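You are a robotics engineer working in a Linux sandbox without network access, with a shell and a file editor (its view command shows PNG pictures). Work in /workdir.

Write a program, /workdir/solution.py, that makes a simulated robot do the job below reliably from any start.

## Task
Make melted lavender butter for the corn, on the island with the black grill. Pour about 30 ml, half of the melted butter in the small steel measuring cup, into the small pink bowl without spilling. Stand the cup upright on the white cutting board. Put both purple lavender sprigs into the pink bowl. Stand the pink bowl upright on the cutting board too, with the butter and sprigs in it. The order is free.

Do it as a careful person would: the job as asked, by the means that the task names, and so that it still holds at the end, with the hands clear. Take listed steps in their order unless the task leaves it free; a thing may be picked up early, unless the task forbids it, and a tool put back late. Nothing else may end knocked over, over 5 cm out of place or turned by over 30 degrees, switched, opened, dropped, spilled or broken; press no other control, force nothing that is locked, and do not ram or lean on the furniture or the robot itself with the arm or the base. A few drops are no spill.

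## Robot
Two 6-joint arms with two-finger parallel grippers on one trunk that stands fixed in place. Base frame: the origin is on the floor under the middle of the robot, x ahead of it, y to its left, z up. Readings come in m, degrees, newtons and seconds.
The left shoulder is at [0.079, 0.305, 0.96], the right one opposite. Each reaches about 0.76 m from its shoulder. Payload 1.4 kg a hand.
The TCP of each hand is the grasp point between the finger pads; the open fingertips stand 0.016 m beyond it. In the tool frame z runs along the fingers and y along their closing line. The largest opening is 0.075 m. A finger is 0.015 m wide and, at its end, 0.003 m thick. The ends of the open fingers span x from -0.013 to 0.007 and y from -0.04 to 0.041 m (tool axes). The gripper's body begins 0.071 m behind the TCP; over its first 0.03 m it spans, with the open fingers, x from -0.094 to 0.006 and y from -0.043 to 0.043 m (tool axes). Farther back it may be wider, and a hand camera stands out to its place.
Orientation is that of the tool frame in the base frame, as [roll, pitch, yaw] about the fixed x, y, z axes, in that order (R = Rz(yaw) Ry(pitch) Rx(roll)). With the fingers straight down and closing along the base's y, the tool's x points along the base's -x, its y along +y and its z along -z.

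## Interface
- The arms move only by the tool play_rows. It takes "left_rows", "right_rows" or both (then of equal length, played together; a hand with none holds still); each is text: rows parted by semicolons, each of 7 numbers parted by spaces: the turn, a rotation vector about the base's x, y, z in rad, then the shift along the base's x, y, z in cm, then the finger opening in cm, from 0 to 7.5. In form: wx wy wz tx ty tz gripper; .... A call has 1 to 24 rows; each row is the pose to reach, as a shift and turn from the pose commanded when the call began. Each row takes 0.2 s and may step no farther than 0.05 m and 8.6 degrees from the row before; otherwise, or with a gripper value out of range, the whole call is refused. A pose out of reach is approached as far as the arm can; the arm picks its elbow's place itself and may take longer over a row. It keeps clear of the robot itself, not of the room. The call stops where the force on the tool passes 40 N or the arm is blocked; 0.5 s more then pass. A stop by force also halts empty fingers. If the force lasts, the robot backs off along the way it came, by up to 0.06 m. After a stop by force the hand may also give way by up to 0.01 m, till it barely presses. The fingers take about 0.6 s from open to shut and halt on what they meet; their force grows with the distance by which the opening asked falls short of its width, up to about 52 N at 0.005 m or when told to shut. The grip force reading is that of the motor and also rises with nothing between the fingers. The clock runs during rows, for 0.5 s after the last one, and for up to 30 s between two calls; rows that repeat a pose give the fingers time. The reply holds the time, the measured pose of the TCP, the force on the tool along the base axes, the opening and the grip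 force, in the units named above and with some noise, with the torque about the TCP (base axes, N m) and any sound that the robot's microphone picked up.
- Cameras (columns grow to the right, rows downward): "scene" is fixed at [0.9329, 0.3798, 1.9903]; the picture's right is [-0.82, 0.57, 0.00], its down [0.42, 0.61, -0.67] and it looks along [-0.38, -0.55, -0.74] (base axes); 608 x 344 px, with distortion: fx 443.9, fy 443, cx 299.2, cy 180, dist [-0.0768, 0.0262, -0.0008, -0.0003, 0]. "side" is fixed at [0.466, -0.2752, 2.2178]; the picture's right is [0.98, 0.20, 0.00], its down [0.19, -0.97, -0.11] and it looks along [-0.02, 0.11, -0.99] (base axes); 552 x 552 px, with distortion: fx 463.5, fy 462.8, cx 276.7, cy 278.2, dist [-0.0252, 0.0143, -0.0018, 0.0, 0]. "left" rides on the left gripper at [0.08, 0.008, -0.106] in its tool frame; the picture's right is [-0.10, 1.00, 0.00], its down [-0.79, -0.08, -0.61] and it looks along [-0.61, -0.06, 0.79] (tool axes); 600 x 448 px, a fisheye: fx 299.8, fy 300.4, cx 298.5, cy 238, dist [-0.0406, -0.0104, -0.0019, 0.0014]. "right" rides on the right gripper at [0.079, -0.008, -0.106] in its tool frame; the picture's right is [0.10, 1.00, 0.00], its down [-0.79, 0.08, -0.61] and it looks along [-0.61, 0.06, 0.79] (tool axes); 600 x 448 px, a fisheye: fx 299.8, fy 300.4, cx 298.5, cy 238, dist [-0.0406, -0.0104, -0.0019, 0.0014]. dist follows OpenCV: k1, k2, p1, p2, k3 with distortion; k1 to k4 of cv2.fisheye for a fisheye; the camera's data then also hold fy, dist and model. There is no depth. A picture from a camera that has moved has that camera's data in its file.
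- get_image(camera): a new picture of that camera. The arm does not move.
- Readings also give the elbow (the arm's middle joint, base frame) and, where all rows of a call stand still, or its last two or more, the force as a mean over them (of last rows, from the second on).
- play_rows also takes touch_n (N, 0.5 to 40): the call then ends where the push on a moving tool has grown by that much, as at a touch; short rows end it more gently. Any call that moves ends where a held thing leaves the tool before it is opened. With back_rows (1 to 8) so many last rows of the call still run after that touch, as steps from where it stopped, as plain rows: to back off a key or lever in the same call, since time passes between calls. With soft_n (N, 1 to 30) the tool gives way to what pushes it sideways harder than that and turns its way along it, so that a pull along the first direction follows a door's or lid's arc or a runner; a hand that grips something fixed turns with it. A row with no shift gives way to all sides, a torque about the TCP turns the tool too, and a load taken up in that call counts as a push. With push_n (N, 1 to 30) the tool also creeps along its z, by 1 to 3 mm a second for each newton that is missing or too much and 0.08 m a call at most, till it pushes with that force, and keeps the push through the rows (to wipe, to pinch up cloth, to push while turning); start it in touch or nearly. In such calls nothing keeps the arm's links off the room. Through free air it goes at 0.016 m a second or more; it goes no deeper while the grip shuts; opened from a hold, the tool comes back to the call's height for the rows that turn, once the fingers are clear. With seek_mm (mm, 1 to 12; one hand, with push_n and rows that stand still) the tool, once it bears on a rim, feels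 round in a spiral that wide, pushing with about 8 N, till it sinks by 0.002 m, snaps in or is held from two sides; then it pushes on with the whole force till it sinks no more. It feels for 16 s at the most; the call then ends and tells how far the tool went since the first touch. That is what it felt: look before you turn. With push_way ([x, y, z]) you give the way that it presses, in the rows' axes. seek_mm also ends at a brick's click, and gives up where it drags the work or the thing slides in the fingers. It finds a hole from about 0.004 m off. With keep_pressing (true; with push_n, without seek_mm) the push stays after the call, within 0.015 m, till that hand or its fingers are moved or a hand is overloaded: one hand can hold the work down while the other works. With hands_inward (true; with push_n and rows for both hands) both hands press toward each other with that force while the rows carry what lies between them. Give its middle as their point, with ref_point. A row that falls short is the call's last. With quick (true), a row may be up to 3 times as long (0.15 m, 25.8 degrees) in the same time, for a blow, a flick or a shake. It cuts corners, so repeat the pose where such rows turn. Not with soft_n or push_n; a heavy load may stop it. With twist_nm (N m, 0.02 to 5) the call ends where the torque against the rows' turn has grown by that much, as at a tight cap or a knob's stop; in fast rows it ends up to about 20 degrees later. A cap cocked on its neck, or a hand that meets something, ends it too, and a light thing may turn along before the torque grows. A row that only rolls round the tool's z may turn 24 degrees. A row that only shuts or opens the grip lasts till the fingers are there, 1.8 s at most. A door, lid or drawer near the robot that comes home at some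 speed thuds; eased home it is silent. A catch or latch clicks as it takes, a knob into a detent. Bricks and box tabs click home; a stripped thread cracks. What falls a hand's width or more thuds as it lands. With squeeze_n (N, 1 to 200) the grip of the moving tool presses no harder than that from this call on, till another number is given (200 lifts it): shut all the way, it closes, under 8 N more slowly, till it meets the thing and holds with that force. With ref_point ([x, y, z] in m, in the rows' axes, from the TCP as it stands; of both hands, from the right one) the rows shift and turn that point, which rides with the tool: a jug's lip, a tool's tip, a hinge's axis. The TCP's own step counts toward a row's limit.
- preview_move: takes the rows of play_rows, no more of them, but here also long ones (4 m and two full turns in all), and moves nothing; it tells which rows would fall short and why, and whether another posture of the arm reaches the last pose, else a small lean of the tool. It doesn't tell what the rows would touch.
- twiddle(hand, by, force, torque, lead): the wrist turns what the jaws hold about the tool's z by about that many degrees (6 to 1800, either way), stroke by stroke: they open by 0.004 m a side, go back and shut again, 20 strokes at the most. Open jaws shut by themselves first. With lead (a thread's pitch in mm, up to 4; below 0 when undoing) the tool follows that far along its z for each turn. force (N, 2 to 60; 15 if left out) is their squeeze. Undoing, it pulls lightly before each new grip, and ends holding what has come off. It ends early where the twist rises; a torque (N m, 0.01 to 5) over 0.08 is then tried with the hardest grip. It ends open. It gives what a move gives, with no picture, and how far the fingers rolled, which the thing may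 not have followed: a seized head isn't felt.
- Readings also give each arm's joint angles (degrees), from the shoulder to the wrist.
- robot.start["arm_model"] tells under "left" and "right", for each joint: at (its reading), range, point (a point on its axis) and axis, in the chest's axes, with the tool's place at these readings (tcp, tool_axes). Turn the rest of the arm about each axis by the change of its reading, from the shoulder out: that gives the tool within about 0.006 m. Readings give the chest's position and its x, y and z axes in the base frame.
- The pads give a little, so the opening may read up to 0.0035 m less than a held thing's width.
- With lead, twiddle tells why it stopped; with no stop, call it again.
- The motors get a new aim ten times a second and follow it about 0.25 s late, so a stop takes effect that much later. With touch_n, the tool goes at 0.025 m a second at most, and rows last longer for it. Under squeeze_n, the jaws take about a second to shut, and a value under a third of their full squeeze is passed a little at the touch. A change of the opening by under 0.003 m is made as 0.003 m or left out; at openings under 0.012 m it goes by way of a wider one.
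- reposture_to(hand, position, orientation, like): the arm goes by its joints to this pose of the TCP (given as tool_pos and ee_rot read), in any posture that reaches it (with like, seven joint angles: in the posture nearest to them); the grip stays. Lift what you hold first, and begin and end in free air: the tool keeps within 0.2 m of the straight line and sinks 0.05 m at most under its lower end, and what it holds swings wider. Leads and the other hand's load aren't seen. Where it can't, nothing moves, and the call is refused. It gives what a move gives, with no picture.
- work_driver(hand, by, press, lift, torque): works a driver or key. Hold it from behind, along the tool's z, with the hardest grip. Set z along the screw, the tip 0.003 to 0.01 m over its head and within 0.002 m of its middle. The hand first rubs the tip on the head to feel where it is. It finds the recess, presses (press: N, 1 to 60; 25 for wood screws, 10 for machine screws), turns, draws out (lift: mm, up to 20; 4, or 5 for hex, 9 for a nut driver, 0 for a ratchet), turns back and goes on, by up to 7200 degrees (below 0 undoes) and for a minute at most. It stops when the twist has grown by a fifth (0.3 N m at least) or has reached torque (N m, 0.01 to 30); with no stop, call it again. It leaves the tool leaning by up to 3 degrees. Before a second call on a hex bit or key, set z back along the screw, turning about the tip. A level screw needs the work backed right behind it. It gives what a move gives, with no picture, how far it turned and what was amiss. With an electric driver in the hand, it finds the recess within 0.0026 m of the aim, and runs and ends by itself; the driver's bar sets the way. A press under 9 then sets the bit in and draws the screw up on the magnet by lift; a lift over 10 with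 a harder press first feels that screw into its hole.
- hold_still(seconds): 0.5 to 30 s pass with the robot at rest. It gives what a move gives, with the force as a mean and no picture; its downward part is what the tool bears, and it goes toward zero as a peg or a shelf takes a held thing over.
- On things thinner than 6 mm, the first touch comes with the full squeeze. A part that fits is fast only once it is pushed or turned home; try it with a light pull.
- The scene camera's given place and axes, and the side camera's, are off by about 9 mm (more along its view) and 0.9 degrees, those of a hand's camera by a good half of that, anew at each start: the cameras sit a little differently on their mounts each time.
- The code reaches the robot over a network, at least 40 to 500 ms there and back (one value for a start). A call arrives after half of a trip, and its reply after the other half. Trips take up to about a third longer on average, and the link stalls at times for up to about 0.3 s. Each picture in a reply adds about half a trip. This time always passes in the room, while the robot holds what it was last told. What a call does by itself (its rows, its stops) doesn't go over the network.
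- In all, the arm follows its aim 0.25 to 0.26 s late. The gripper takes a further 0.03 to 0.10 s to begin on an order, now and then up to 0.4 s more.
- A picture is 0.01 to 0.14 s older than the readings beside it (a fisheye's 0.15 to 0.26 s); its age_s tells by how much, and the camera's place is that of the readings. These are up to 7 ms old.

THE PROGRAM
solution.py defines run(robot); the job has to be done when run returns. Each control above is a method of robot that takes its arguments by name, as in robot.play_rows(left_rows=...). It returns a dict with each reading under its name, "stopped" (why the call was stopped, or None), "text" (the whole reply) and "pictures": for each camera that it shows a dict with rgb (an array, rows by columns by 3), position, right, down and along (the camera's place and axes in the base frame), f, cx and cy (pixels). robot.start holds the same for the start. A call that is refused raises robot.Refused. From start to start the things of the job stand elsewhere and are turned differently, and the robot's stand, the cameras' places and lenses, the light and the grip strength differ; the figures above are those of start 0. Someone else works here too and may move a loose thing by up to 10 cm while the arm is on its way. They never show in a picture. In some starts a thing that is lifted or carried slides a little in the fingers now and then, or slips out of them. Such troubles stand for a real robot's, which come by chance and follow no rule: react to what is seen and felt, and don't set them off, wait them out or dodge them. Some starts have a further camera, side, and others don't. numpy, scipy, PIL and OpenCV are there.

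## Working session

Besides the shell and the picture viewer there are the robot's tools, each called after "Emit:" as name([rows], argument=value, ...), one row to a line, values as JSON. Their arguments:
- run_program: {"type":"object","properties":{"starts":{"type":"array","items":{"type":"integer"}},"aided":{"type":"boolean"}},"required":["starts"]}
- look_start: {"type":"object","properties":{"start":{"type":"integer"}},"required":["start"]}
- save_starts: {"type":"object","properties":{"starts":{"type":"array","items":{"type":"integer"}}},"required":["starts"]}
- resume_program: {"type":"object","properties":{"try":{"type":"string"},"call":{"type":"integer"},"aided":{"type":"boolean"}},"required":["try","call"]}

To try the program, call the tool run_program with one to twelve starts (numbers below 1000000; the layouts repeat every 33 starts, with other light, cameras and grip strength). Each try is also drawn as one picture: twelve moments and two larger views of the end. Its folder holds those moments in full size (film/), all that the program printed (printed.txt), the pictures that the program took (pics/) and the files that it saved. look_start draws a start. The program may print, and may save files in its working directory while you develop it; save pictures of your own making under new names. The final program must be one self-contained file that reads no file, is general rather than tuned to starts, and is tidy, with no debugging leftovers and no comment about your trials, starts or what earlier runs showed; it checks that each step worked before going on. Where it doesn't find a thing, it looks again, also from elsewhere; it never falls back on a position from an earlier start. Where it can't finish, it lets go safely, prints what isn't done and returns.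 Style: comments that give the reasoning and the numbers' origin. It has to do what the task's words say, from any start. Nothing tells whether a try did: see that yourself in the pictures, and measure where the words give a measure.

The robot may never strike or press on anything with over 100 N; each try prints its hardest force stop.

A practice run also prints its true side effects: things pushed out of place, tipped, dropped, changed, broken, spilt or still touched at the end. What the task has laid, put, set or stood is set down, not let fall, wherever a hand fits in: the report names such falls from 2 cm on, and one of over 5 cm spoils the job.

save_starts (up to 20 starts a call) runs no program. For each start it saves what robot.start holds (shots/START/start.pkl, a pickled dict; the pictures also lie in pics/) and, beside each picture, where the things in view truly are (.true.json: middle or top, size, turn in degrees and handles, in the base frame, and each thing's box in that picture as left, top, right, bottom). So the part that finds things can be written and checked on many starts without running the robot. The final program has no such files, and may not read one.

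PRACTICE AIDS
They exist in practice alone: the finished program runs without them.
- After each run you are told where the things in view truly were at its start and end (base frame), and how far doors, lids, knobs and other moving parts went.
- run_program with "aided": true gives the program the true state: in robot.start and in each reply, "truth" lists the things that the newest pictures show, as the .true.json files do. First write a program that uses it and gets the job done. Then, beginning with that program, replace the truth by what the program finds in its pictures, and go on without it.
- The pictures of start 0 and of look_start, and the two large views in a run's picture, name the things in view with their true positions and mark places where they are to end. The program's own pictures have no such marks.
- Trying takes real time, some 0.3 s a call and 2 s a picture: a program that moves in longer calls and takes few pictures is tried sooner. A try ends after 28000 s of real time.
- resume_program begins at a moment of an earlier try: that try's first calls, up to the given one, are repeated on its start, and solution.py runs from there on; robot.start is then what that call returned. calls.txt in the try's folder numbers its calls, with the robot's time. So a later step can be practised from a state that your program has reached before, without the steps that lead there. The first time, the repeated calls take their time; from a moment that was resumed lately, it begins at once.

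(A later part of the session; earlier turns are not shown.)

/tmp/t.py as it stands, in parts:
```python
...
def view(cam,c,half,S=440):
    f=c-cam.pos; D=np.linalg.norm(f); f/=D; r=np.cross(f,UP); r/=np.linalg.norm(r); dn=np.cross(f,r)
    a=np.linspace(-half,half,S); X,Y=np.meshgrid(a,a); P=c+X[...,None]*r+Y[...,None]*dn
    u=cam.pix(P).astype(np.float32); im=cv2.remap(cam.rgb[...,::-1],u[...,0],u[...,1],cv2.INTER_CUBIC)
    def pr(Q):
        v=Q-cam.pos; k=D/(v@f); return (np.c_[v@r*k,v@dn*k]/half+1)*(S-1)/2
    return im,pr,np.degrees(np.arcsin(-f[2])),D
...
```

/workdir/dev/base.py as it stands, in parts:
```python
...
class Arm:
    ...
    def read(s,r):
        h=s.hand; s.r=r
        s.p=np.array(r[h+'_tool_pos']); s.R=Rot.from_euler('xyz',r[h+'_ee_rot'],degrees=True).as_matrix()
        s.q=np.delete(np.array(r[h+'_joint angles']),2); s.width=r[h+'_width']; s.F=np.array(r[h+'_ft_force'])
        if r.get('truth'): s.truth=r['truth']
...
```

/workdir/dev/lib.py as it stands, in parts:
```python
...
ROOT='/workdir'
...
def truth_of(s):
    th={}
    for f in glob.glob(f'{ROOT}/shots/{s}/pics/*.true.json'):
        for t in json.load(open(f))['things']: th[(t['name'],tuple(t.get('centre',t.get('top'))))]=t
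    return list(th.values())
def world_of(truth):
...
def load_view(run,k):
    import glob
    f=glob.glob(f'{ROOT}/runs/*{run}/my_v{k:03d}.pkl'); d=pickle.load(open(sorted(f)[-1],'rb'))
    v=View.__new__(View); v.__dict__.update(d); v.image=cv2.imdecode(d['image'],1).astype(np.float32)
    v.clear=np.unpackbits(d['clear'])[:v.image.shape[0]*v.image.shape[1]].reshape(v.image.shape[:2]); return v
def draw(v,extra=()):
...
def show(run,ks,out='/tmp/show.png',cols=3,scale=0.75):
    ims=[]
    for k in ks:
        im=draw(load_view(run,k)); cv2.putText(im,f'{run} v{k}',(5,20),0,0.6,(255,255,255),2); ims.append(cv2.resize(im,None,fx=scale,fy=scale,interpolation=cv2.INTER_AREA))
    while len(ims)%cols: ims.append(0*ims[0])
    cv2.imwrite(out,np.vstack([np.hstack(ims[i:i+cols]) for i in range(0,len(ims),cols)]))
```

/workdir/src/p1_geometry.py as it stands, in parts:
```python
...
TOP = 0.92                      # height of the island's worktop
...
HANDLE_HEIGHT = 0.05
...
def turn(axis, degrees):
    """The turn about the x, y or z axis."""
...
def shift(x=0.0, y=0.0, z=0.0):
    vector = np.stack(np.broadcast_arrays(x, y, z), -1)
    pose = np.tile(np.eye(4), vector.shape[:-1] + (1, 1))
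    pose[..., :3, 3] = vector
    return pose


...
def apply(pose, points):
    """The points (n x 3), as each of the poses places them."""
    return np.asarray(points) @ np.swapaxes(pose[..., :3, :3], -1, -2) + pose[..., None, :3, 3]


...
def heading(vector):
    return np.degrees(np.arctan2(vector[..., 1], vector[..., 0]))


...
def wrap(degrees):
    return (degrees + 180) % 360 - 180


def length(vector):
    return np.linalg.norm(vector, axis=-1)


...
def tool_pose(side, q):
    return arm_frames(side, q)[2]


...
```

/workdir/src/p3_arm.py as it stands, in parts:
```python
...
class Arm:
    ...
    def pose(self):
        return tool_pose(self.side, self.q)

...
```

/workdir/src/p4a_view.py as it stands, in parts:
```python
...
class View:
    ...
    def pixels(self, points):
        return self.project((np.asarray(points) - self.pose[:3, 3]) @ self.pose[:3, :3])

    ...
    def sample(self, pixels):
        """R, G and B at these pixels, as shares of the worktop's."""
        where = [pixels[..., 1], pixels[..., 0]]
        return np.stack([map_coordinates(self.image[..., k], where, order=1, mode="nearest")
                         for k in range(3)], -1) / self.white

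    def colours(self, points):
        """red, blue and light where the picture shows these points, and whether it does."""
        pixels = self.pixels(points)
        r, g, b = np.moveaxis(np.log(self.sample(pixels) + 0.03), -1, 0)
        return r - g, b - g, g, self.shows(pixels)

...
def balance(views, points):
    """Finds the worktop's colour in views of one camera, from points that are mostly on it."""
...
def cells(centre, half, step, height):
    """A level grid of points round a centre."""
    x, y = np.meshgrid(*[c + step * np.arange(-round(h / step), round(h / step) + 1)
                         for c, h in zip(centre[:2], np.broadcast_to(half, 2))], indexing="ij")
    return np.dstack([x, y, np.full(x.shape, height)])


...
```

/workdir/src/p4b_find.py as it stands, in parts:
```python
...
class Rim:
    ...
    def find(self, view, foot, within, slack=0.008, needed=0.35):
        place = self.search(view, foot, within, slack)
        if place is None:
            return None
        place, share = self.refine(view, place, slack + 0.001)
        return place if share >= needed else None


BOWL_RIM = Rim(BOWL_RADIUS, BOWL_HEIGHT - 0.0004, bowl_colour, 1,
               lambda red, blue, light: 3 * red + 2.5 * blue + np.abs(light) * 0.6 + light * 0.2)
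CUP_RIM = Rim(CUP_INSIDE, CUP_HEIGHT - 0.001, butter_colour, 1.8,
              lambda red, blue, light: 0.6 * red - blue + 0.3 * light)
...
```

Emit:
run_program(starts=[133,136,139,142,145,148,151,154])

```text
start 133: the program ran to its end; ended at 342 s after 152 calls; force stops 0; side effects: pink bowl tipped; spilled 33 ml or g; pink bowl is still touched; something was spilt; picture: runs/024_start133/film.png
truly, at the start (base frame, m): measuring cup middle [0.453, -0.402, 0.946], turned -159.0 degrees; small bowl middle [0.484, -0.092, 0.957], turned 90.0 degrees; cutting board top [0.716, -0.302, 0.924], turned 90.0 degrees; lavender sprig middle [0.324, -0.119, 0.924], turned -18.0 degrees; pink bowl top [0.484, -0.092, 0.927], turned 90.0 degrees; lavender sprig middle [0.384, -0.088, 0.924], turned -80.0 degrees; dish towel middle [0.449, -0.604, 0.938], its own corners [[0.524, -0.567, 0.934], [0.523, -0.638, 0.927], [0.542, -0.637, 0.939], [0.554, -0.59, 0.926]], 20% lying open; teaspoon middle [0.325, -0.233, 0.928], turned -83.0 degrees; jar cap middle [0.525, -0.509, 1.032], turned 117.0 degrees; electric grill cord middle [0.449, 0.634, 0.93]; lavender jar middle [0.525, -0.509, 0.976], turned 117.0 degrees; corn cob middle [0.428, 0.198, 1.077], turned -90.0 degrees; corn cob middle [0.504, 0.226, 1.076], turned 90.0 degrees; grill plate middle [0.542, 0.228, 1.048], turned 90.0 degrees; chicken thigh middle [0.603, 0.318, 1.066]; electric grill plug middle [0.4, 0.833, 1.015], turned 0.0 degrees
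truly, at the end (base frame, m): measuring cup middle [0.624, -0.38, 0.95], turned -153.0 degrees; small bowl middle [0.471, -0.031, 1.085], turned 4.0 degrees; cutting board top [0.716, -0.302, 0.924], turned 90.0 degrees; lavender sprig middle [0.324, -0.119, 0.924], turned -18.0 degrees; pink bowl top [0.463, -0.003, 1.092], turned 4.0 degrees; lavender sprig middle [0.384, -0.088, 0.924], turned -80.0 degrees; teaspoon middle [0.325, -0.233, 0.928], turned -83.0 degrees; chicken drumstick middle [0.579, 0.146, 1.066]; corn cob middle [0.428, 0.198, 1.077], turned -90.0 degrees; electric grill cord middle [0.449, 0.634, 0.93]; corn cob middle [0.504, 0.226, 1.076], turned 90.0 degrees; chicken thigh middle [0.652, 0.141, 1.065]; grill plate middle [0.542, 0.228, 1.048], turned 90.0 degrees; electric grill middle [0.542, 0.228, 0.98], turned 90.0 degrees; chicken thigh middle [0.603, 0.318, 1.066]; chicken drumstick middle [0.659, 0.252, 1.066]
room 0.029360841802701633

start 136: the program ran to its end; ended at 272 s after 130 calls; force stops 0; side effects: pink bowl tipped; spilled 24 ml or g; pink bowl is still touched; something was spilt; picture: runs/024_start136/film.png
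truly, at the start (base frame, m): measuring cup middle [0.446, -0.481, 0.946], turned 92.0 degrees; small bowl middle [0.484, -0.292, 0.957], turned 90.0 degrees; cutting board top [0.716, -0.502, 0.924], turned 90.0 degrees; lavender sprig middle [0.326, -0.181, 0.924], turned -7.0 degrees; pink bowl top [0.484, -0.292, 0.927], turned 90.0 degrees; lavender sprig middle [0.34, -0.231, 0.924], turned -2.0 degrees; teaspoon middle [0.325, -0.433, 0.928], turned -83.0 degrees; electric grill cord middle [0.449, 0.434, 0.93]; corn cob middle [0.428, -0.002, 1.077], turned -90.0 degrees; electric grill plug middle [0.4, 0.633, 1.015], turned 0.0 degrees; corn cob middle [0.504, 0.026, 1.076], turned 90.0 degrees; chicken thigh middle [0.603, 0.118, 1.066]; grill plate middle [0.542, 0.028, 1.048], turned 90.0 degrees; tongs middle [0.647, 0.335, 0.935], turned -170.0 degrees; electric grill middle [0.542, 0.028, 0.98], turned 90.0 degrees; jar cap middle [0.525, -0.709, 1.032], turned 117.0 degrees
truly, at the end (base frame, m): measuring cup middle [0.643, -0.279, 0.95], turned 98.0 degrees; small bowl middle [0.447, -0.369, 1.105], turned -59.0 degrees; cutting board top [0.716, -0.502, 0.924], turned 90.0 degrees; lavender sprig middle [0.326, -0.181, 0.924], turned -7.0 degrees; pink bowl top [0.464, -0.345, 1.111], turned -59.0 degrees; lavender sprig middle [0.34, -0.231, 0.924], turned -2.0 degrees; teaspoon middle [0.325, -0.433, 0.928], turned -83.0 degrees; electric grill cord middle [0.449, 0.434, 0.93]; corn cob middle [0.428, -0.002, 1.077], turned -90.0 degrees; electric grill plug middle [0.4, 0.633, 1.015], turned 0.0 degrees; corn cob middle [0.504, 0.026, 1.076], turned 90.0 degrees; chicken thigh middle [0.603, 0.118, 1.066]; chicken drumstick middle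 [0.579, -0.054, 1.066]; grill plate middle [0.542, 0.028, 1.048], turned 90.0 degrees; tongs middle [0.647, 0.335, 0.935], turned -170.0 degrees; electric grill middle [0.542, 0.028, 0.98], turned 90.0 degrees
room 0.02874966708727504

start 139: the program ran to its end; ended at 267 s after 108 calls; force stops 0; side effects: pink bowl tipped; pink bowl is still touched; picture: runs/024_start139/film.png
truly, at the start (base frame, m): measuring cup middle [0.468, 0.447, 0.946], turned 163.0 degrees; small bowl middle [0.472, 0.735, 0.957], turned -87.0 degrees; cutting board top [0.716, 0.498, 0.924], turned 90.0 degrees; lavender sprig middle [0.327, 0.795, 0.924], turned -180.0 degrees; pink bowl top [0.472, 0.735, 0.927], turned -87.0 degrees; lavender sprig middle [0.316, 0.715, 0.924], turned 84.0 degrees; teaspoon middle [0.325, 0.567, 0.928], turned -83.0 degrees; jar cap middle [0.525, 0.291, 1.032], turned 117.0 degrees; lavender jar middle [0.525, 0.291, 0.976], turned 117.0 degrees; dish towel middle [0.449, 0.196, 0.938], its own corners [[0.524, 0.233, 0.934], [0.523, 0.162, 0.927], [0.542, 0.163, 0.939], [0.554, 0.21, 0.926]], 20% lying open
truly, at the end (base frame, m): measuring cup middle [0.624, 0.478, 0.95], turned -179.0 degrees; small bowl middle [0.473, 0.658, 1.096], turned -165.0 degrees; cutting board top [0.716, 0.498, 0.924], turned 90.0 degrees; lavender sprig middle [0.327, 0.795, 0.924], turned -180.0 degrees; pink bowl top [0.462, 0.686, 1.1], turned -165.0 degrees; lavender sprig middle [0.316, 0.715, 0.924], turned 84.0 degrees; teaspoon middle [0.325, 0.567, 0.928], turned -83.0 degrees; jar cap middle [0.525, 0.291, 1.032], turned 117.0 degrees; cutting board middle [0.716, 0.498, 0.922], turned 89.0 degrees; lavender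 jar middle [0.525, 0.291, 0.976], turned 117.0 degrees; chicken drumstick middle [0.579, 0.946, 1.066]; chicken thigh middle [0.652, 0.941, 1.065]; corn cob middle [0.428, 0.998, 1.077], turned -90.0 degrees; corn cob middle [0.504, 1.026, 1.076], turned 90.0 degrees; dish towel middle [0.449, 0.196, 0.938], its own corners [[0.524, 0.233, 0.934], [0.523, 0.162, 0.927], [0.542, 0.163, 0.939], [0.554, 0.21, 0.926]], 20% lying open; grill plate middle [0.542, 1.028, 1.048], turned 90.0 degrees
truly, parts that move: left island drawer slides from 0 (shut) to 370 (open) mm: 0 at the start, 0 to 0 on the way, 0 at the end
room 0.02855160431097794

start 142: the program ran to its end; ended at 279 s after 123 calls; force stops 0; side effects: pink bowl tipped; spilled 25 ml or g; pink bowl is still touched; something was spilt; picture: runs/024_start142/film.png
truly, at the start (base frame, m): measuring cup middle [0.482, 0.529, 0.946], turned 66.0 degrees; small bowl middle [0.484, 0.708, 0.957], turned 90.0 degrees; cutting board top [0.716, 0.498, 0.924], turned 90.0 degrees; lavender sprig middle [0.327, 0.795, 0.924], turned -180.0 degrees; pink bowl top [0.484, 0.708, 0.927], turned 90.0 degrees; lavender sprig middle [0.341, 0.714, 0.924], turned 115.0 degrees; teaspoon middle [0.325, 0.567, 0.928], turned -83.0 degrees; jar cap middle [0.525, 0.291, 1.032], turned 117.0 degrees; lavender jar middle [0.525, 0.291, 0.976], turned 117.0 degrees; dish towel middle [0.449, 0.196, 0.938], its own corners [[0.524, 0.233, 0.934], [0.523, 0.162, 0.927], [0.542, 0.163, 0.939], [0.554, 0.21, 0.926]], 20% lying open
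truly, at the end (base frame, m): measuring cup middle [0.7, 0.338, 0.95], turned 21.0 degrees; small bowl middle [0.468, 0.657, 1.101], turned 30.0 degrees; cutting board top [0.716, 0.498, 0.924], turned 90.0 degrees; lavender sprig middle [0.327, 0.795, 0.924], turned -180.0 degrees; pink bowl top [0.491, 0.638, 1.107], turned 30.0 degrees; lavender sprig middle [0.341, 0.714, 0.924], turned 115.0 degrees; teaspoon middle [0.325, 0.567, 0.928], turned -83.0 degrees; jar cap middle [0.525, 0.291, 1.032], turned 117.0 degrees; cutting board middle [0.716, 0.498, 0.922], turned 89.0 degrees; chicken drumstick middle [0.579, 0.946, 1.066]; lavender jar middle [0.525, 0.291, 0.976], turned 117.0 degrees; corn cob middle [0.428, 0.998, 1.077], turned -90.0 degrees; chicken thigh middle [0.652, 0.941, 1.065]; corn cob middle [0.504, 1.026, 1.076], turned 90.0 degrees; grill plate middle [0.542, 1.028, 1.048], turned 90.0 degrees; electric grill middle [0.542, 1.028, 0.98], turned 90.0 degrees
truly, parts that move: left island drawer slides from 0 (shut) to 370 (open) mm: 0 at the start, 0 to 0 on the way, 0 at the end
room 0.02878601048604556

start 145: the program ran to its end; ended at 326 s after 127 calls; force stops 0; side effects: pink bowl tipped; spilled 26 ml or g; pink bowl is still touched; something was spilt; picture: runs/024_start145/film.png
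truly, at the start (base frame, m): measuring cup middle [0.423, -0.491, 0.946], turned -85.0 degrees; small bowl middle [0.483, -0.215, 0.957], turned 87.0 degrees; cutting board top [0.716, -0.402, 0.924], turned 90.0 degrees; lavender sprig middle [0.361, -0.088, 0.924], turned 171.0 degrees; pink bowl top [0.483, -0.215, 0.927], turned 87.0 degrees; lavender sprig middle [0.382, -0.203, 0.924], turned 84.0 degrees; teaspoon middle [0.325, -0.333, 0.928], turned -83.0 degrees; electric grill cord middle [0.449, 0.534, 0.93]; corn cob middle [0.428, 0.098, 1.077], turned -90.0 degrees; jar cap middle [0.525, -0.609, 1.032], turned 117.0 degrees; lavender jar middle [0.525, -0.609, 0.976], turned 117.0 degrees; dish towel middle [0.449, -0.704, 0.938], its own corners [[0.524, -0.667, 0.934], [0.523, -0.738, 0.927], [0.542, -0.737, 0.939], [0.554, -0.69, 0.926]], 20% lying open; corn cob middle [0.504, 0.126, 1.076], turned 90.0 degrees; chicken thigh middle [0.603, 0.218, 1.066]; grill plate middle [0.542, 0.128, 1.048], turned 90.0 degrees; electric grill plug middle [0.4, 0.733, 1.015], turned 0.0 degrees
truly, at the end (base frame, m): measuring cup middle [0.671, -0.469, 0.95], turned -58.0 degrees; small bowl middle [0.471, -0.335, 1.086], turned 147.0 degrees; cutting board top [0.716, -0.402, 0.924], turned 90.0 degrees; lavender sprig middle [0.361, -0.088, 0.924], turned 171.0 degrees; pink bowl top [0.491, -0.313, 1.088], turned 147.0 degrees; lavender sprig middle [0.382, -0.203, 0.924], turned 84.0 degrees; teaspoon middle [0.325, -0.333, 0.928], turned -83.0 degrees; electric grill cord middle [0.449, 0.534, 0.93]; corn cob middle [0.428, 0.098, 1.077], turned -90.0 degrees; jar cap middle [0.525, -0.609, 1.032], turned 117.0 degrees; corn cob middle [0.504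, 0.126, 1.076], turned 90.0 degrees; lavender jar middle [0.525, -0.609, 0.976], turned 117.0 degrees; chicken thigh middle [0.603, 0.218, 1.066]; grill plate middle [0.542, 0.128, 1.048], turned 90.0 degrees; electric grill plug middle [0.4, 0.733, 1.015], turned 0.0 degrees; electric grill middle [0.542, 0.128, 0.98], turned 90.0 degrees
room 0.02813301056033167

start 148: the program ran to its end; ended at 309 s after 135 calls; force stops 0; side effects: pink bowl tipped; spilled 37 ml or g; pink bowl is still touched; something was spilt; picture: runs/024_start148/film.png
truly, at the start (base frame, m): measuring cup middle [0.467, -0.573, 0.946], turned 5.0 degrees; small bowl middle [0.484, -0.392, 0.957], turned 90.0 degrees; cutting board top [0.716, -0.602, 0.924], turned 90.0 degrees; lavender sprig middle [0.327, -0.305, 0.924], turned -180.0 degrees; pink bowl top [0.484, -0.392, 0.927], turned 90.0 degrees; lavender sprig middle [0.435, -0.283, 0.924], turned 179.0 degrees; teaspoon middle [0.325, -0.533, 0.928], turned -83.0 degrees; electric grill cord middle [0.449, 0.334, 0.93]; electric grill plug middle [0.4, 0.533, 1.015], turned 0.0 degrees; oil ramekin middle [0.55, 0.5, 0.943], turned 90.0 degrees; tongs middle [0.647, 0.235, 0.935], turned -170.0 degrees; corn cob middle [0.428, -0.102, 1.077], turned -90.0 degrees; chicken thigh middle [0.603, 0.018, 1.066]; corn cob middle [0.504, -0.074, 1.076], turned 90.0 degrees; grill plate middle [0.542, -0.072, 1.048], turned 90.0 degrees
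truly, at the end (base frame, m): measuring cup middle [0.673, -0.635, 0.95], turned -36.0 degrees; small bowl middle [0.474, -0.376, 1.101], turned -47.0 degrees; cutting board top [0.716, -0.602, 0.924], turned 90.0 degrees; lavender sprig middle [0.327, -0.305, 0.924], turned -180.0 degrees; pink bowl top [0.49, -0.352, 1.109], turned -47.0 degrees; lavender sprig middle [0.435, -0.283, 0.924], turned 179.0 degrees; electric grill cord middle [0.449, 0.334, 0.93]; teaspoon middle [0.325, -0.533, 0.928], turned -83.0 degrees; electric grill plug middle [0.4, 0.533, 1.015], turned 0.0 degrees; chicken drumstick middle [0.579, -0.154, 1.066]; corn cob middle [0.428, -0.102, 1.077], turned -90.0 degrees; corn cob middle [0.504, -0.074, 1.076], turned 90.0 degrees; chicken thigh middle [0.652, -0.159, 1.065]; grill plate middle [0.542, -0.072, 1.048], turned 90.0 degrees; oil ramekin middle [0.55, 0.5, 0.943], turned 90.0 degrees; electric grill middle [0.542, -0.072, 0.98], turned 90.0 degrees
room 0.024940756092921033

start 151: the program ran to its end; ended at 324 s after 136 calls; force stops 0; side effects: pink bowl tipped; spilled 32 ml or g; pink bowl is still touched; something was spilt; picture: runs/024_start151/film.png
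truly, at the start (base frame, m): measuring cup middle [0.454, -0.366, 0.946], turned 147.0 degrees; small bowl middle [0.486, -0.159, 0.957], turned -89.0 degrees; cutting board top [0.716, -0.402, 0.924], turned 90.0 degrees; lavender sprig middle [0.337, -0.095, 0.924], turned -8.0 degrees; pink bowl top [0.486, -0.159, 0.927], turned -89.0 degrees; lavender sprig middle [0.349, -0.189, 0.924], turned -41.0 degrees; teaspoon middle [0.325, -0.333, 0.928], turned -83.0 degrees; electric grill cord middle [0.449, 0.534, 0.93]; corn cob middle [0.428, 0.098, 1.077], turned -90.0 degrees; jar cap middle [0.525, -0.609, 1.032], turned 117.0 degrees; lavender jar middle [0.525, -0.609, 0.976], turned 117.0 degrees; dish towel middle [0.449, -0.704, 0.938], its own corners [[0.524, -0.667, 0.934], [0.523, -0.738, 0.927], [0.542, -0.737, 0.939], [0.554, -0.69, 0.926]], 20% lying open; corn cob middle [0.504, 0.126, 1.076], turned 90.0 degrees; chicken thigh middle [0.603, 0.218, 1.066]; grill plate middle [0.542, 0.128, 1.048], turned 90.0 degrees; electric grill plug middle [0.4, 0.733, 1.015], turned 0.0 degrees
truly, at the end (base frame, m): measuring cup middle [0.607, -0.445, 0.95], turned -165.0 degrees; small bowl middle [0.455, -0.137, 1.102], turned -139.0 degrees; cutting board top [0.716, -0.402, 0.924], turned 90.0 degrees; lavender sprig middle [0.337, -0.095, 0.924], turned -8.0 degrees; pink bowl top [0.482, -0.152, 1.103], turned -139.0 degrees; lavender sprig middle [0.349, -0.189, 0.924], turned -41.0 degrees; electric grill cord middle [0.449, 0.534, 0.93]; teaspoon middle [0.325, -0.333, 0.928], turned -83.0 degrees; chicken drumstick middle [0.579, 0.046, 1.066]; corn cob middle [0.428, 0.098, 1.077], turned -90.0 degrees; corn cob middle [0.504, 0.126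, 1.076], turned 90.0 degrees; chicken thigh middle [0.652, 0.041, 1.065]; grill plate middle [0.542, 0.128, 1.048], turned 90.0 degrees; chicken thigh middle [0.603, 0.218, 1.066]; electric grill plug middle [0.4, 0.733, 1.015], turned 0.0 degrees; electric grill middle [0.542, 0.128, 0.98], turned 90.0 degrees
room 0.027613521616450046

start 154: the program ran to its end; ended at 288 s after 129 calls; force stops 0; side effects: pink bowl tipped; spilled 24 ml or g; pink bowl is still touched; something was spilt; picture: runs/024_start154/film.png
truly, at the start (base frame, m): measuring cup middle [0.461, -0.446, 0.946], turned 134.0 degrees; small bowl middle [0.484, -0.242, 0.957], turned 90.0 degrees; cutting board top [0.716, -0.452, 0.924], turned 90.0 degrees; lavender sprig middle [0.345, -0.171, 0.924], turned -163.0 degrees; pink bowl top [0.484, -0.242, 0.927], turned 90.0 degrees; lavender sprig middle [0.344, -0.257, 0.924], turned -153.0 degrees; teaspoon middle [0.325, -0.383, 0.928], turned -83.0 degrees; electric grill cord middle [0.449, 0.484, 0.93]; corn cob middle [0.428, 0.048, 1.077], turned -90.0 degrees; corn cob middle [0.504, 0.076, 1.076], turned 90.0 degrees; grill plate middle [0.542, 0.078, 1.048], turned 90.0 degrees; chicken thigh middle [0.603, 0.168, 1.066]; electric grill middle [0.542, 0.078, 0.98], turned 90.0 degrees; jar cap middle [0.525, -0.659, 1.032], turned 117.0 degrees; lavender jar middle [0.525, -0.659, 0.976], turned 117.0 degrees; dish towel middle [0.449, -0.754, 0.938], its own corners [[0.524, -0.717, 0.934], [0.523, -0.788, 0.927], [0.542, -0.787, 0.939], [0.554, -0.74, 0.926]], 20% lying open
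truly, at the end (base frame, m): measuring cup middle [0.593, -0.438, 0.95], turned 159.0 degrees; small bowl middle [0.495, -0.202, 1.092], turned -134.0 degrees; cutting board top [0.716, -0.452, 0.924], turned 90.0 degrees; lavender sprig middle [0.345, -0.171, 0.924], turned -163.0 degrees; pink bowl top [0.515, -0.224, 1.093], turned -134.0 degrees; lavender sprig middle [0.344, -0.257, 0.924], turned -153.0 degrees; chicken drumstick middle [0.579, -0.004, 1.066]; electric grill cord middle [0.449, 0.484, 0.93]; corn cob middle [0.428, 0.048, 1.077], turned -90.0 degrees; teaspoon middle [0.325, -0.383, 0.928], turned -83.0 degrees; corn cob middle [0.504, 0.076, 1.076], turned 90.0 degrees; chicken thigh middle [0.652, -0.009, 1.065]; grill plate middle [0.542, 0.078, 1.048], turned 90.0 degrees; chicken thigh middle [0.603, 0.168, 1.066]; electric grill middle [0.542, 0.078, 0.98], turned 90.0 degrees; tongs middle [0.647, 0.385, 0.935], turned -170.0 degrees
room 0.027656055933368485
```

```bash
cd /workdir; for s in 133:33 136:24 139:0 142:25 145:26 148:37 151:32 154:24; do n=${s%:*}; echo "== $n truth ${s#*:}"; grep -h "meter\|top \|TROUBLE\|\] pour\|poured" runs/024_start$n/log.txt | sed 's/^\[[0-9]*s cpu [0-9]* /[/; s/000000000[0-9]*//g' | tr '\n' ' ' | sed 's/\] meter//g' | cut -c1-900; echo; done
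```

```text
== 133 truth 33
[v10] TROUBLE the fingers do not get down on the cup's wall [v11] pour 0.022 135 -180 [v13 42.0 40.6 0.0 [v14 44.5 44.8 0.0 [v15 47.0 46.5 0.0 [v16 49.5 49.7 0.0 [v17 52.0 51.7 0.0291 [v18 54.5 54.6 0.0334 [v19 57.0 57.3 0.0329 [v20 59.5 59.3 0.0341 [v21 62.0 62.5 0.0365 [v22 64.5 64.4 0.0368 [v23 64.5 64.4 0.0369 [v26] top 0.0405 [v26] poured 30 [30] [0.009, 0.013] [v28] top 0.0406 [v28] top 0.0406 

== 136 truth 24
[v10] pour 0.0091 -75 75 [v12 42.0 41.5 0.0 [v13 44.5 44.0 0.0 [v14 47.0 47.1 None [v15 49.5 49.4 None [v16 52.0 52.0 0.0294 [v17 54.5 54.3 None [v18 57.0 57.1 None [v19 59.5 59.3 None [v20 59.5 59.4 None [v23] top 0.038 [v23] poured 30 [30] [0.013, 0.014] [v25] top 0.038 [v25] top 0.0378 

== 139 truth 0
[v10] pour 0.0213 135 -45 [v11] pour -0.0026 105 -45 [v12] TROUBLE the bowl is not under the cup [v16] TROUBLE no grasp on the cup will do [v16] TROUBLE no grasp on the cup will do [v18] top 0.0 [v18] top 0.0 

== 142 truth 25
[v10] pour 0.0213 -120 -45 [v12 42.0 42.2 0.0 [v13 44.5 44.8 0.0 [v14 47.0 47.2 0.0247 [v15 49.5 49.3 0.0288 [v16 52.0 52.1 0.0314 [v17 54.5 54.3 0.0334 [v18 57.0 57.1 0.0349 [v19 57.0 57.1 0.0348 [v22] top 0.0386 [v22] poured 30 [30] [0.0125, None] [v24] top 0.0386 [v24] top 0.0382 

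== 145 truth 26
[v10] pour 0.022 120 -180 [v12 42.0 41.6 0.0 [v13 44.5 44.6 0.0 [v14 47.0 47.1 0.0208 [v15 49.5 49.2 0.029 [v16 52.0 52.2 0.0314 [v17 54.5 54.3 0.0335 [v18 57.0 57.4 0.0348 [v19 57.0 57.3 0.0348 [v22] top 0.0386 [v22] poured 30 [30] [0.0135, None] [v24] top 0.0385 [v24] top 0.0384 

== 148 truth 37
[v10] pour 0.0213 75 60 [v12 42.0 42.2 0.0 [v13 44.5 44.6 0.0 [v14 47.0 46.9 0.0245 [v15 49.5 49.3 0.0308 [v16 52.0 51.7 0.0328 [v17 54.5 54.6 0.0343 [v18 57.0 56.9 0.035 [v19 59.5 59.9 0.0366 [v20 62.0 61.7 0.0367 [v21 64.5 64.3 0.0382 [v22 64.5 64.4 0.0382 [v25] top 0.0415 [v25] poured 30 [30] [None, 0.011] [v27] top 0.0416 [v27] top 0.0415 

== 151 truth 32
[v10] pour 0.0194 90 -90 [v12 42.0 41.8 0.0 [v13 44.5 44.4 0.0 [v14 47.0 47.2 0.0 [v15 49.5 49.7 0.0259 [v16 52.0 52.1 0.0315 [v17 54.5 54.3 0.0325 [v18 57.0 57.2 0.0344 [v19 59.5 59.4 0.0348 [v20 62.0 62.1 0.0369 [v21 62.0 62.1 0.0369 [v24] top 0.0366 [v24] poured 30 [30] [0.0115, None] [v26] top 0.0367 [v26] top 0.0369 

== 154 truth 24
[v10] pour 0.022 120 -120 [v12 42.0 41.9 0.0 [v13 44.5 44.5 0.0 [v14 47.0 46.9 0.0 [v15 49.5 49.5 0.0221 [v16 52.0 51.9 0.0307 [v17 54.5 54.6 0.0331 [v18 57.0 56.7 0.0329 [v19 59.5 59.6 0.0339 [v20 59.5 59.7 0.0341 [v23] top 0.0343 [v23] poured 30 [30] [0.0115, None] [v25] top 0.0342 [v25] top 0.0342 
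```

```bash
cd /workdir/dev; cut -c1-330 ../runs/024_start139/log.txt | grep -v "pool\|depths"; echo; head -12 ../runs/024_start133/log.txt | grep -v "pool\|depths\|calib"| cut -c1-330; python3 -c "
from lib import *
ims=[]
for run,k in (('024_start139',9),('024_start139',10),('024_start139',11),('024_start136',15),('024_start136',18),('024_start133',10)):
    im=draw(load_view(run,k)); cv2.putText(im,f'{run} v{k}',(5,20),0,0.6,(255,255,255),2); ims.append(cv2.resize(im,None,fx=0.7,fy=0.7,interpolation=cv2.INTER_AREA))
cv2.imwrite('/tmp/show.png',np.vstack([np.hstack(ims[:3]),np.hstack(ims[3:])]))"
```

```text
[44s cpu 18 v7] calib 0.2509 True [-0.1844 -0.3638  0.6228 -5.0014  3.3653  6.3751] [ 0.0036  0.0021  0.0033 -0.089   0.3419  0.5626] True 14
[65s cpu 37 v9] world [0.736  0.5103 0.    ] [0.556  1.0443 4.    ] [array([0.544 , 0.3023, 0.032 , 1.045 ]), array([0.648 , 0.1583, 0.065 , 1.045 ])] {'bowl': (array([0.4886, 0.742 , 0.922 ]), 0.0), 'cup': (array([0.5236, 0.4337, 0.923 ]), 164.0)} [(array([0.3461, 0.8005, 0.924 ]), 180.0), (array([0.3342, 0.7183, 0.924 ]), 84.0
[89s cpu 38 v10] hover cup [-0.0015 -0.0089 -0.0047] -45.0 0.0093
[98s cpu 38 v10] at grasp [ 0.0018 -0.0008  0.0011]
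[100s cpu 38 v10] width 0.0074
[105s cpu 38 v10] lifted [ 0.0043 -0.0045  1.      0.0002  0.0003  0.032 ] 0.007
[107s cpu 38 v10] pour 0.0213 135 -45
[121s cpu 40 v11] aim [0.018  0.0247 0.001 ]
[121s cpu 40 v11] pour -0.0026 105 -45
[133s cpu 40 v12] TROUBLE the bowl is not under the cup
[133s cpu 40 v12] place cup 0.0219 [0.676  0.4803] 0.09
[154s cpu 43 v12] stood [ 0.0359  0.009   0.9993 -0.0057 -0.0014  0.0071] 0.0055
[185s cpu 50 v16] TROUBLE no grasp on the cup will do
[189s cpu 50 v16] TROUBLE no grasp on the cup will do
[211s cpu 51 v18] top 0.0
[211s cpu 51 v18] top 0.0
[217s cpu 52 v19] hover bowl [0.0016 0.0004 0.0028] -105.0 0.013
[222s cpu 52 v19] at grasp [-0.0012  0.0001 -0.001 ]
[224s cpu 52 v19] width 0.0055
[230s cpu 52 v19] lifted [ 0.0005 -0.0016  1.      0.0018  0.0015  0.0307] 0.0055

[64s cpu 36 v9] world [ 0.716  -0.2931  0.    ] [0.54   0.2428 2.    ] [array([ 0.524 , -0.5011,  0.032 ,  1.045 ]), array([ 0.612 , -0.6451,  0.065 ,  1.045 ])] {'bowl': (array([ 0.4803, -0.0833,  0.9227]), 0.0), 'cup': (array([ 0.4911, -0.3837,  0.923 ]), -84.0)} [(array([ 0.3175, -0.11  ,  0.924 ]), -19.999999999999993), (arr
[92s cpu 37 v10] hover cup [-0.0026 -0.0023  0.    ] -75.0 0.0118
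[100s cpu 37 v10] at grasp [-0.0095  0.0001 -0.0048]
[100s cpu 37 v10] TROUBLE the fingers do not get down on the cup's wall
[109s cpu 39 v11] hover cup [-0.0022  0.0074  0.    ] -45.0 0.0118
[117s cpu 39 v11] at grasp [-0.0004  0.0009  0.    ]
[118s cpu 39 v11] width 0.0051
[123s cpu 39 v11] lifted [ 0.005   0.0017  1.     -0.0002  0.0001  0.0289] 0.0051
[125s cpu 39 v11] pour 0.022 135 -180
[139s cpu 40 v12] aim [-0.0018  0.003   0.0003]
```

View /tmp/show.png

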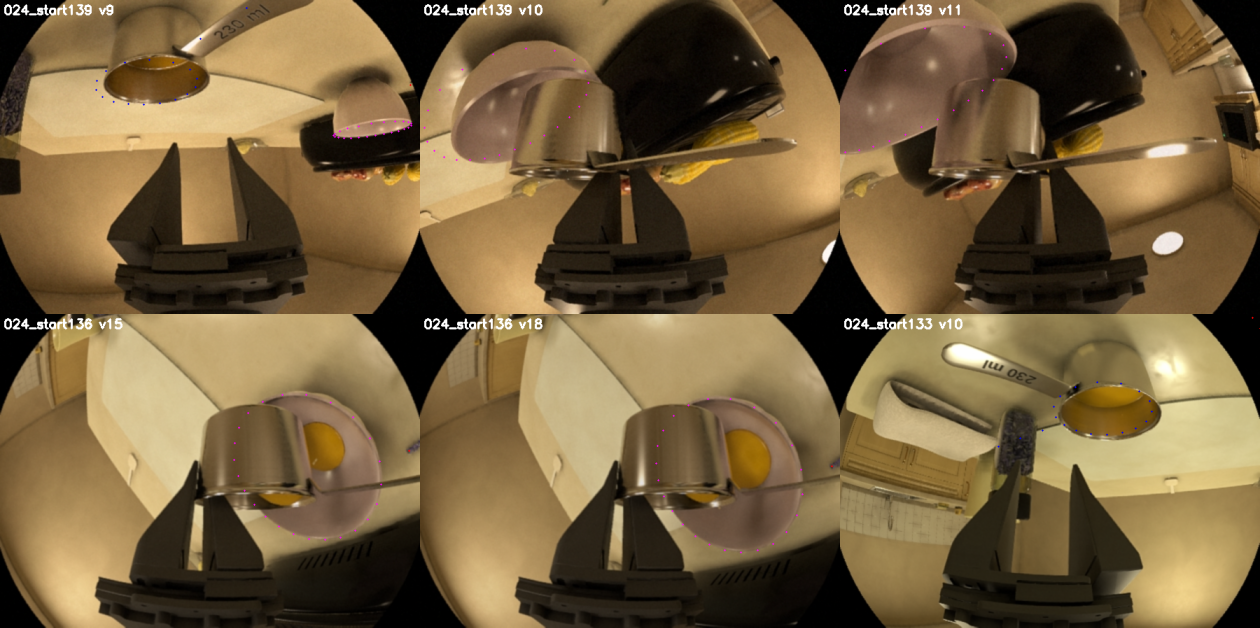

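```bash
cd /workdir/dev; cat > p1tmp.py <<'EOF'
from lib import *
import lib,glob,warnings
warnings.simplefilter('ignore')
lib.debug=lambda *a: None
for k in range(8,19):
    v=load_view('024_start139',k)
    if 'bowl' not in v.at: continue
    f=BOWL_RIM.find(v,v.at['bowl'][:3,3],0.13,0.004); g=BOWL_RIM.find(v,v.at['bowl'][:3,3],0.13,0.02,0.2)
    d=v.at['bowl'][:3,3]+[0,0,0.074]-v.pose[:3,3]
    print(k,v.at['bowl'][:3,3],f,g,'elev %.0f d %.2f'%(np.degrees(np.arctan2(-d[2],length(d[:2]))),length(d)),v.read_q)
v=load_view('024_start136',18); foot=BOWL_RIM.find(v,v.at['bowl'][:3,3],0.13,0.004,0.25)
im=draw(v); im[v.clear==0]//=2
print(v.sample(v.pixels(foot+np.array([[r,0,0.013] for r in (0,-0.02,0.02,-0.045,0.045)]))), v.sample(v.pixels(foot+np.array([[0,r,0.013] for r in (-0.02,0.02,-0.045,0.045)]))))
ims=[im]
for k in (1,5):
    v=load_view('024_start133',k); v2=load_view('024_start133',9); v.pose=tool_pose(v2.side,v.read_q+v2.offsets)@v2.mount; v.at=v2.at; ims.append(draw(v))
cv2.imwrite('/tmp/show.png',cv2.resize(np.hstack(ims),None,fx=0.75,fy=0.75,interpolation=cv2.INTER_AREA))
EOF
python3 p1tmp.py
```

```text
8 [0.4884 0.7416 0.92  ] [0.4886 0.742  0.9221] [0.4886 0.7421 0.922 ] elev 40 d 0.45 [-30.7  12.5  45.4  65.   94.9  65. ]
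9 [0.4886 0.742  0.922 ] [0.4811 0.7264 0.922 ] [0.4811 0.7264 0.922 ] elev 7 d 0.35 [-17.8  11.8  91.7  32.   95.    0.7]
10 [0.481  0.7266 0.922 ] [0.4925 0.7489 0.9264] [0.4828 0.7502 0.9322] elev 30 d 0.17 [-47.7  50.7  24.7  58.5  97.2 -24.3]
11 [0.499  0.7514 0.923 ] None [0.4822 0.7516 0.9323] elev 23 d 0.15 [-42.4  51.5  29.9  47.  124.1  -4. ]
12 [0.499  0.7514 0.923 ] [0.491  0.7342 0.9253] [0.4911 0.7349 0.925 ] elev 18 d 0.41 [-13.6  40.2  30.8  62.6  99.9  31.3]
13 [0.4906 0.7408 0.923 ] None [0.485  0.7825 0.9043] elev 19 d 0.54 [  0.4  16.2  75.1  44.1 120.6 105.2]
14 [0.4906 0.7408 0.923 ] [0.4859 0.7458 0.9238] [0.4859 0.7458 0.9238] elev 38 d 0.30 [-26.   28.   55.6  53.7 134.7 111.8]
15 [0.4856 0.7468 0.923 ] [0.4896 0.7183 0.9277] [0.488  0.7303 0.9238] elev 18 d 0.47 [ -8.7  34.7  50.6  59.  116.3 106.9]
16 [0.4851 0.7317 0.923 ] [0.4879 0.7471 0.9244] [0.4879 0.7471 0.9244] elev 53 d 0.22 [-43.8  41.   37.   59.3 100.2  96.1]
17 [0.4876 0.7482 0.923 ] [0.488  0.7426 0.9202] [0.488  0.7426 0.9202] elev 49 d 0.24 [ -23.5   24.    82.3   27.   113.8 -112. ]
18 [0.488  0.7425 0.9202] [0.4882 0.7424 0.9237] [0.4907 0.7439 0.9233] elev 28 d 0.17 [-46.2  42.5  38.8  69.8  58.5 -64.5]
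[[0.8272 0.6619 0.1055]
 [0.8989 0.7283 0.0559]
 [0.7948 0.6831 0.6259]
 [0.8665 0.7993 0.9056]
 [0.4341 0.4127 0.3945]] [[0.6736 0.5173 0.0869]
 [0.7536 0.5846 0.0969]
 [0.481  0.4172 0.4625]
 [0.4872 0.4199 0.4642]]
```

View /tmp/show.png

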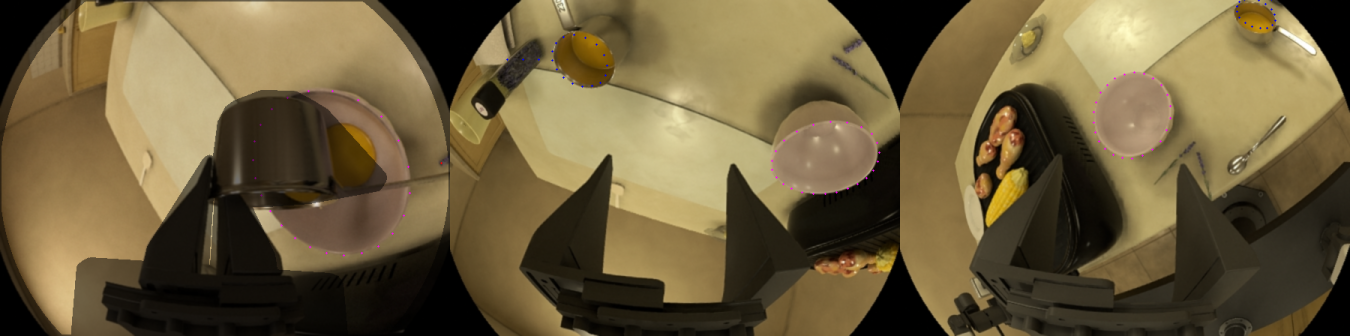

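```bash
cd /workdir/dev; cat >> lib.py <<'EOF'
def survey_of(run):
    """The survey's views with their calibrated poses, and the first view after it."""
    log=open(sorted(glob.glob(f'{ROOT}/runs/*{run}'))[-1]+('/printed.txt' if run.startswith('012') else '/log.txt')).read().splitlines()
    n=int([l for l in log if '] world' in l][0].split(']')[0].split('v')[-1])
    after=load_view(run,n); views=[load_view(run,k) for k in range(n-9,n)]
    for v in views:
        v.pose=tool_pose(after.side,v.read_q+after.offsets)@after.mount
    white=balance(views[:7],cells((after.at['bowl']+after.at['cup'])[:2,3]/2,(0.14,0.25),0.01,TOP))
    return views,after
def runs(): return [os.path.basename(r) for r in sorted(glob.glob(ROOT+'/runs/*')) if os.path.exists(r+'/my_v009.pkl') and (os.path.exists(r+'/log.txt') and '] world' in open(r+'/log.txt').read())]
def start_of(run): return int(run.split('start')[1])
EOF
cat > p1tmp.py <<'EOF'
from lib import *
import lib,glob,warnings
warnings.simplefilter('ignore')
lib.debug=lambda *a: None
def evidence(view,foot):
    yaws=np.arange(-180,180,2)
    out, side, across = np.meshgrid(np.linspace(0.05, 0.11, 13), np.array([-1, 1]), np.arange(0.006, 0.0141, 0.001), indexing="ij")
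    strip = np.stack([out, side * across, np.full(out.shape, HANDLE_HEIGHT)], -1)
    points = apply(shift(*foot) @ turn("z", yaws), strip.reshape(-1, 3))
    red, blue, light, seen = (a.reshape(-1, *out.shape) for a in view.colours(points))
    steps = sum(weight * np.abs(a[..., 3:] - a[..., :-3]) for weight, a in ((1, light), (2, blue), (3, red))).max(-1)
    return np.minimum(steps.min(-1), 0.4), seen.all((2,3))
yaws=np.arange(-180,180,2)
for run in runs():
    views,after=survey_of(run); w=world_of(truth_of(start_of(run)%33)); true=heading(w.at['cup'][:2,0])
    E=[];S=[]
    for v in views:
        f=CUP_RIM.find(v,after.at['cup'][:3,3],0.13,0.004)
        if f is not None:
            e,s=evidence(v,f); E.append(e*s); S.append(s)
    E=np.array(E);S=np.array(S); near=np.abs(wrap(yaws-true))<12; far=np.abs(wrap(yaws-true))>30
    def rep(t): return '%.2f/%.2f=%.1f'%(t[near].max(),t[far].max(),t[near].max()/t[far].max())
    a=E.mean(2).sum(0); b=E.sum((0,2))/(S.sum((0,2))+6)
    c=np.percentile(E.sum(0)/(S.sum(0)+0.5),30,axis=1)
    d=np.sqrt(E).sum((0,2))/(S.sum((0,2))+6)
    print(run,len(E),'true %.0f used %.0f'%(true,heading(after.at['cup'][:2,0])),'seen %.1f min %.1f'%(S.mean(2).sum(0)[near].mean(),S.mean(2).sum(0).min()),rep(a),rep(b),rep(c),rep(d**2))
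EOF
python3 p1tmp.py
```

```text
013_start100 8 true -159 used -158 seen 6.0 min 5.4 1.70/1.05=1.6 0.27/0.16=1.7 0.26/0.14=1.8 0.24/0.13=1.8
013_start101 8 true -3 used -4 seen 7.3 min 5.2 2.42/0.83=2.9 0.31/0.10=3.0 0.30/0.08=3.6 0.28/0.09=3.3
013_start102 8 true -10 used -12 seen 7.9 min 4.5 2.88/0.61=4.7 0.35/0.08=4.1 0.34/0.08=4.5 0.33/0.08=4.3
013_start103 7 true 92 used 92 seen 6.5 min 4.2 2.20/0.67=3.3 0.31/0.10=3.3 0.30/0.09=3.5 0.29/0.09=3.4
013_start104 7 true -83 used -82 seen 6.7 min 5.5 2.36/0.83=2.9 0.33/0.11=2.9 0.32/0.11=3.0 0.31/0.10=3.0
013_start105 8 true 77 used 76 seen 8.0 min 2.7 2.55/0.55=4.6 0.30/0.07=4.6 0.30/0.05=5.5 0.28/0.05=5.2
017_start101 8 true -3 used -4 seen 7.3 min 5.2 2.45/0.81=3.0 0.31/0.10=3.0 0.30/0.08=3.7 0.29/0.08=3.4
017_start105 8 true 77 used 76 seen 8.0 min 2.8 2.55/0.58=4.4 0.30/0.07=4.4 0.29/0.06=5.2 0.28/0.06=5.0
017_start115 9 true 5 used 4 seen 7.7 min 6.5 2.87/0.63=4.6 0.35/0.08=4.5 0.34/0.07=5.0 0.33/0.07=4.9
017_start117 8 true 85 used 84 seen 7.9 min 3.4 2.16/0.38=5.7 0.26/0.05=5.0 0.24/0.05=5.4 0.23/0.04=5.5
017_start125 8 true -57 used -56 seen 6.1 min 5.8 2.03/0.77=2.6 0.31/0.09=3.4 0.31/0.07=4.2 0.28/0.08=3.6
024_start133 8 true -159 used -84 seen 2.9 min 2.4 0.81/0.67=1.2 0.26/0.17=1.5 0.17/0.15=1.1 0.21/0.13=1.6
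024_start136 8 true 92 used 92 seen 5.7 min 3.8 2.01/0.54=3.7 0.32/0.06=5.0 0.30/0.05=6.1 0.29/0.05=5.5
024_start139 8 true 163 used 164 seen 7.0 min 4.8 2.41/0.65=3.7 0.32/0.11=2.8 0.31/0.10=3.0 0.30/0.10=3.2
024_start142 9 true 66 used 66 seen 7.9 min 6.8 2.68/0.39=7.0 0.32/0.05=6.6 0.31/0.04=7.3 0.29/0.04=7.0
024_start145 8 true -85 used -84 seen 7.6 min 6.2 2.39/0.71=3.4 0.30/0.10=2.9 0.29/0.08=3.8 0.27/0.07=3.7
024_start148 9 true 5 used 4 seen 8.4 min 5.6 2.57/0.61=4.2 0.29/0.08=3.8 0.28/0.06=4.3 0.27/0.07=4.1
024_start151 8 true 147 used 146 seen 6.1 min 5.9 1.89/0.44=4.3 0.29/0.06=4.7 0.28/0.05=5.3 0.26/0.06=4.8
024_start154 8 true 134 used 134 seen 6.1 min 5.8 1.88/0.70=2.7 0.29/0.08=3.5 0.28/0.05=5.5 0.26/0.06=4.3
```

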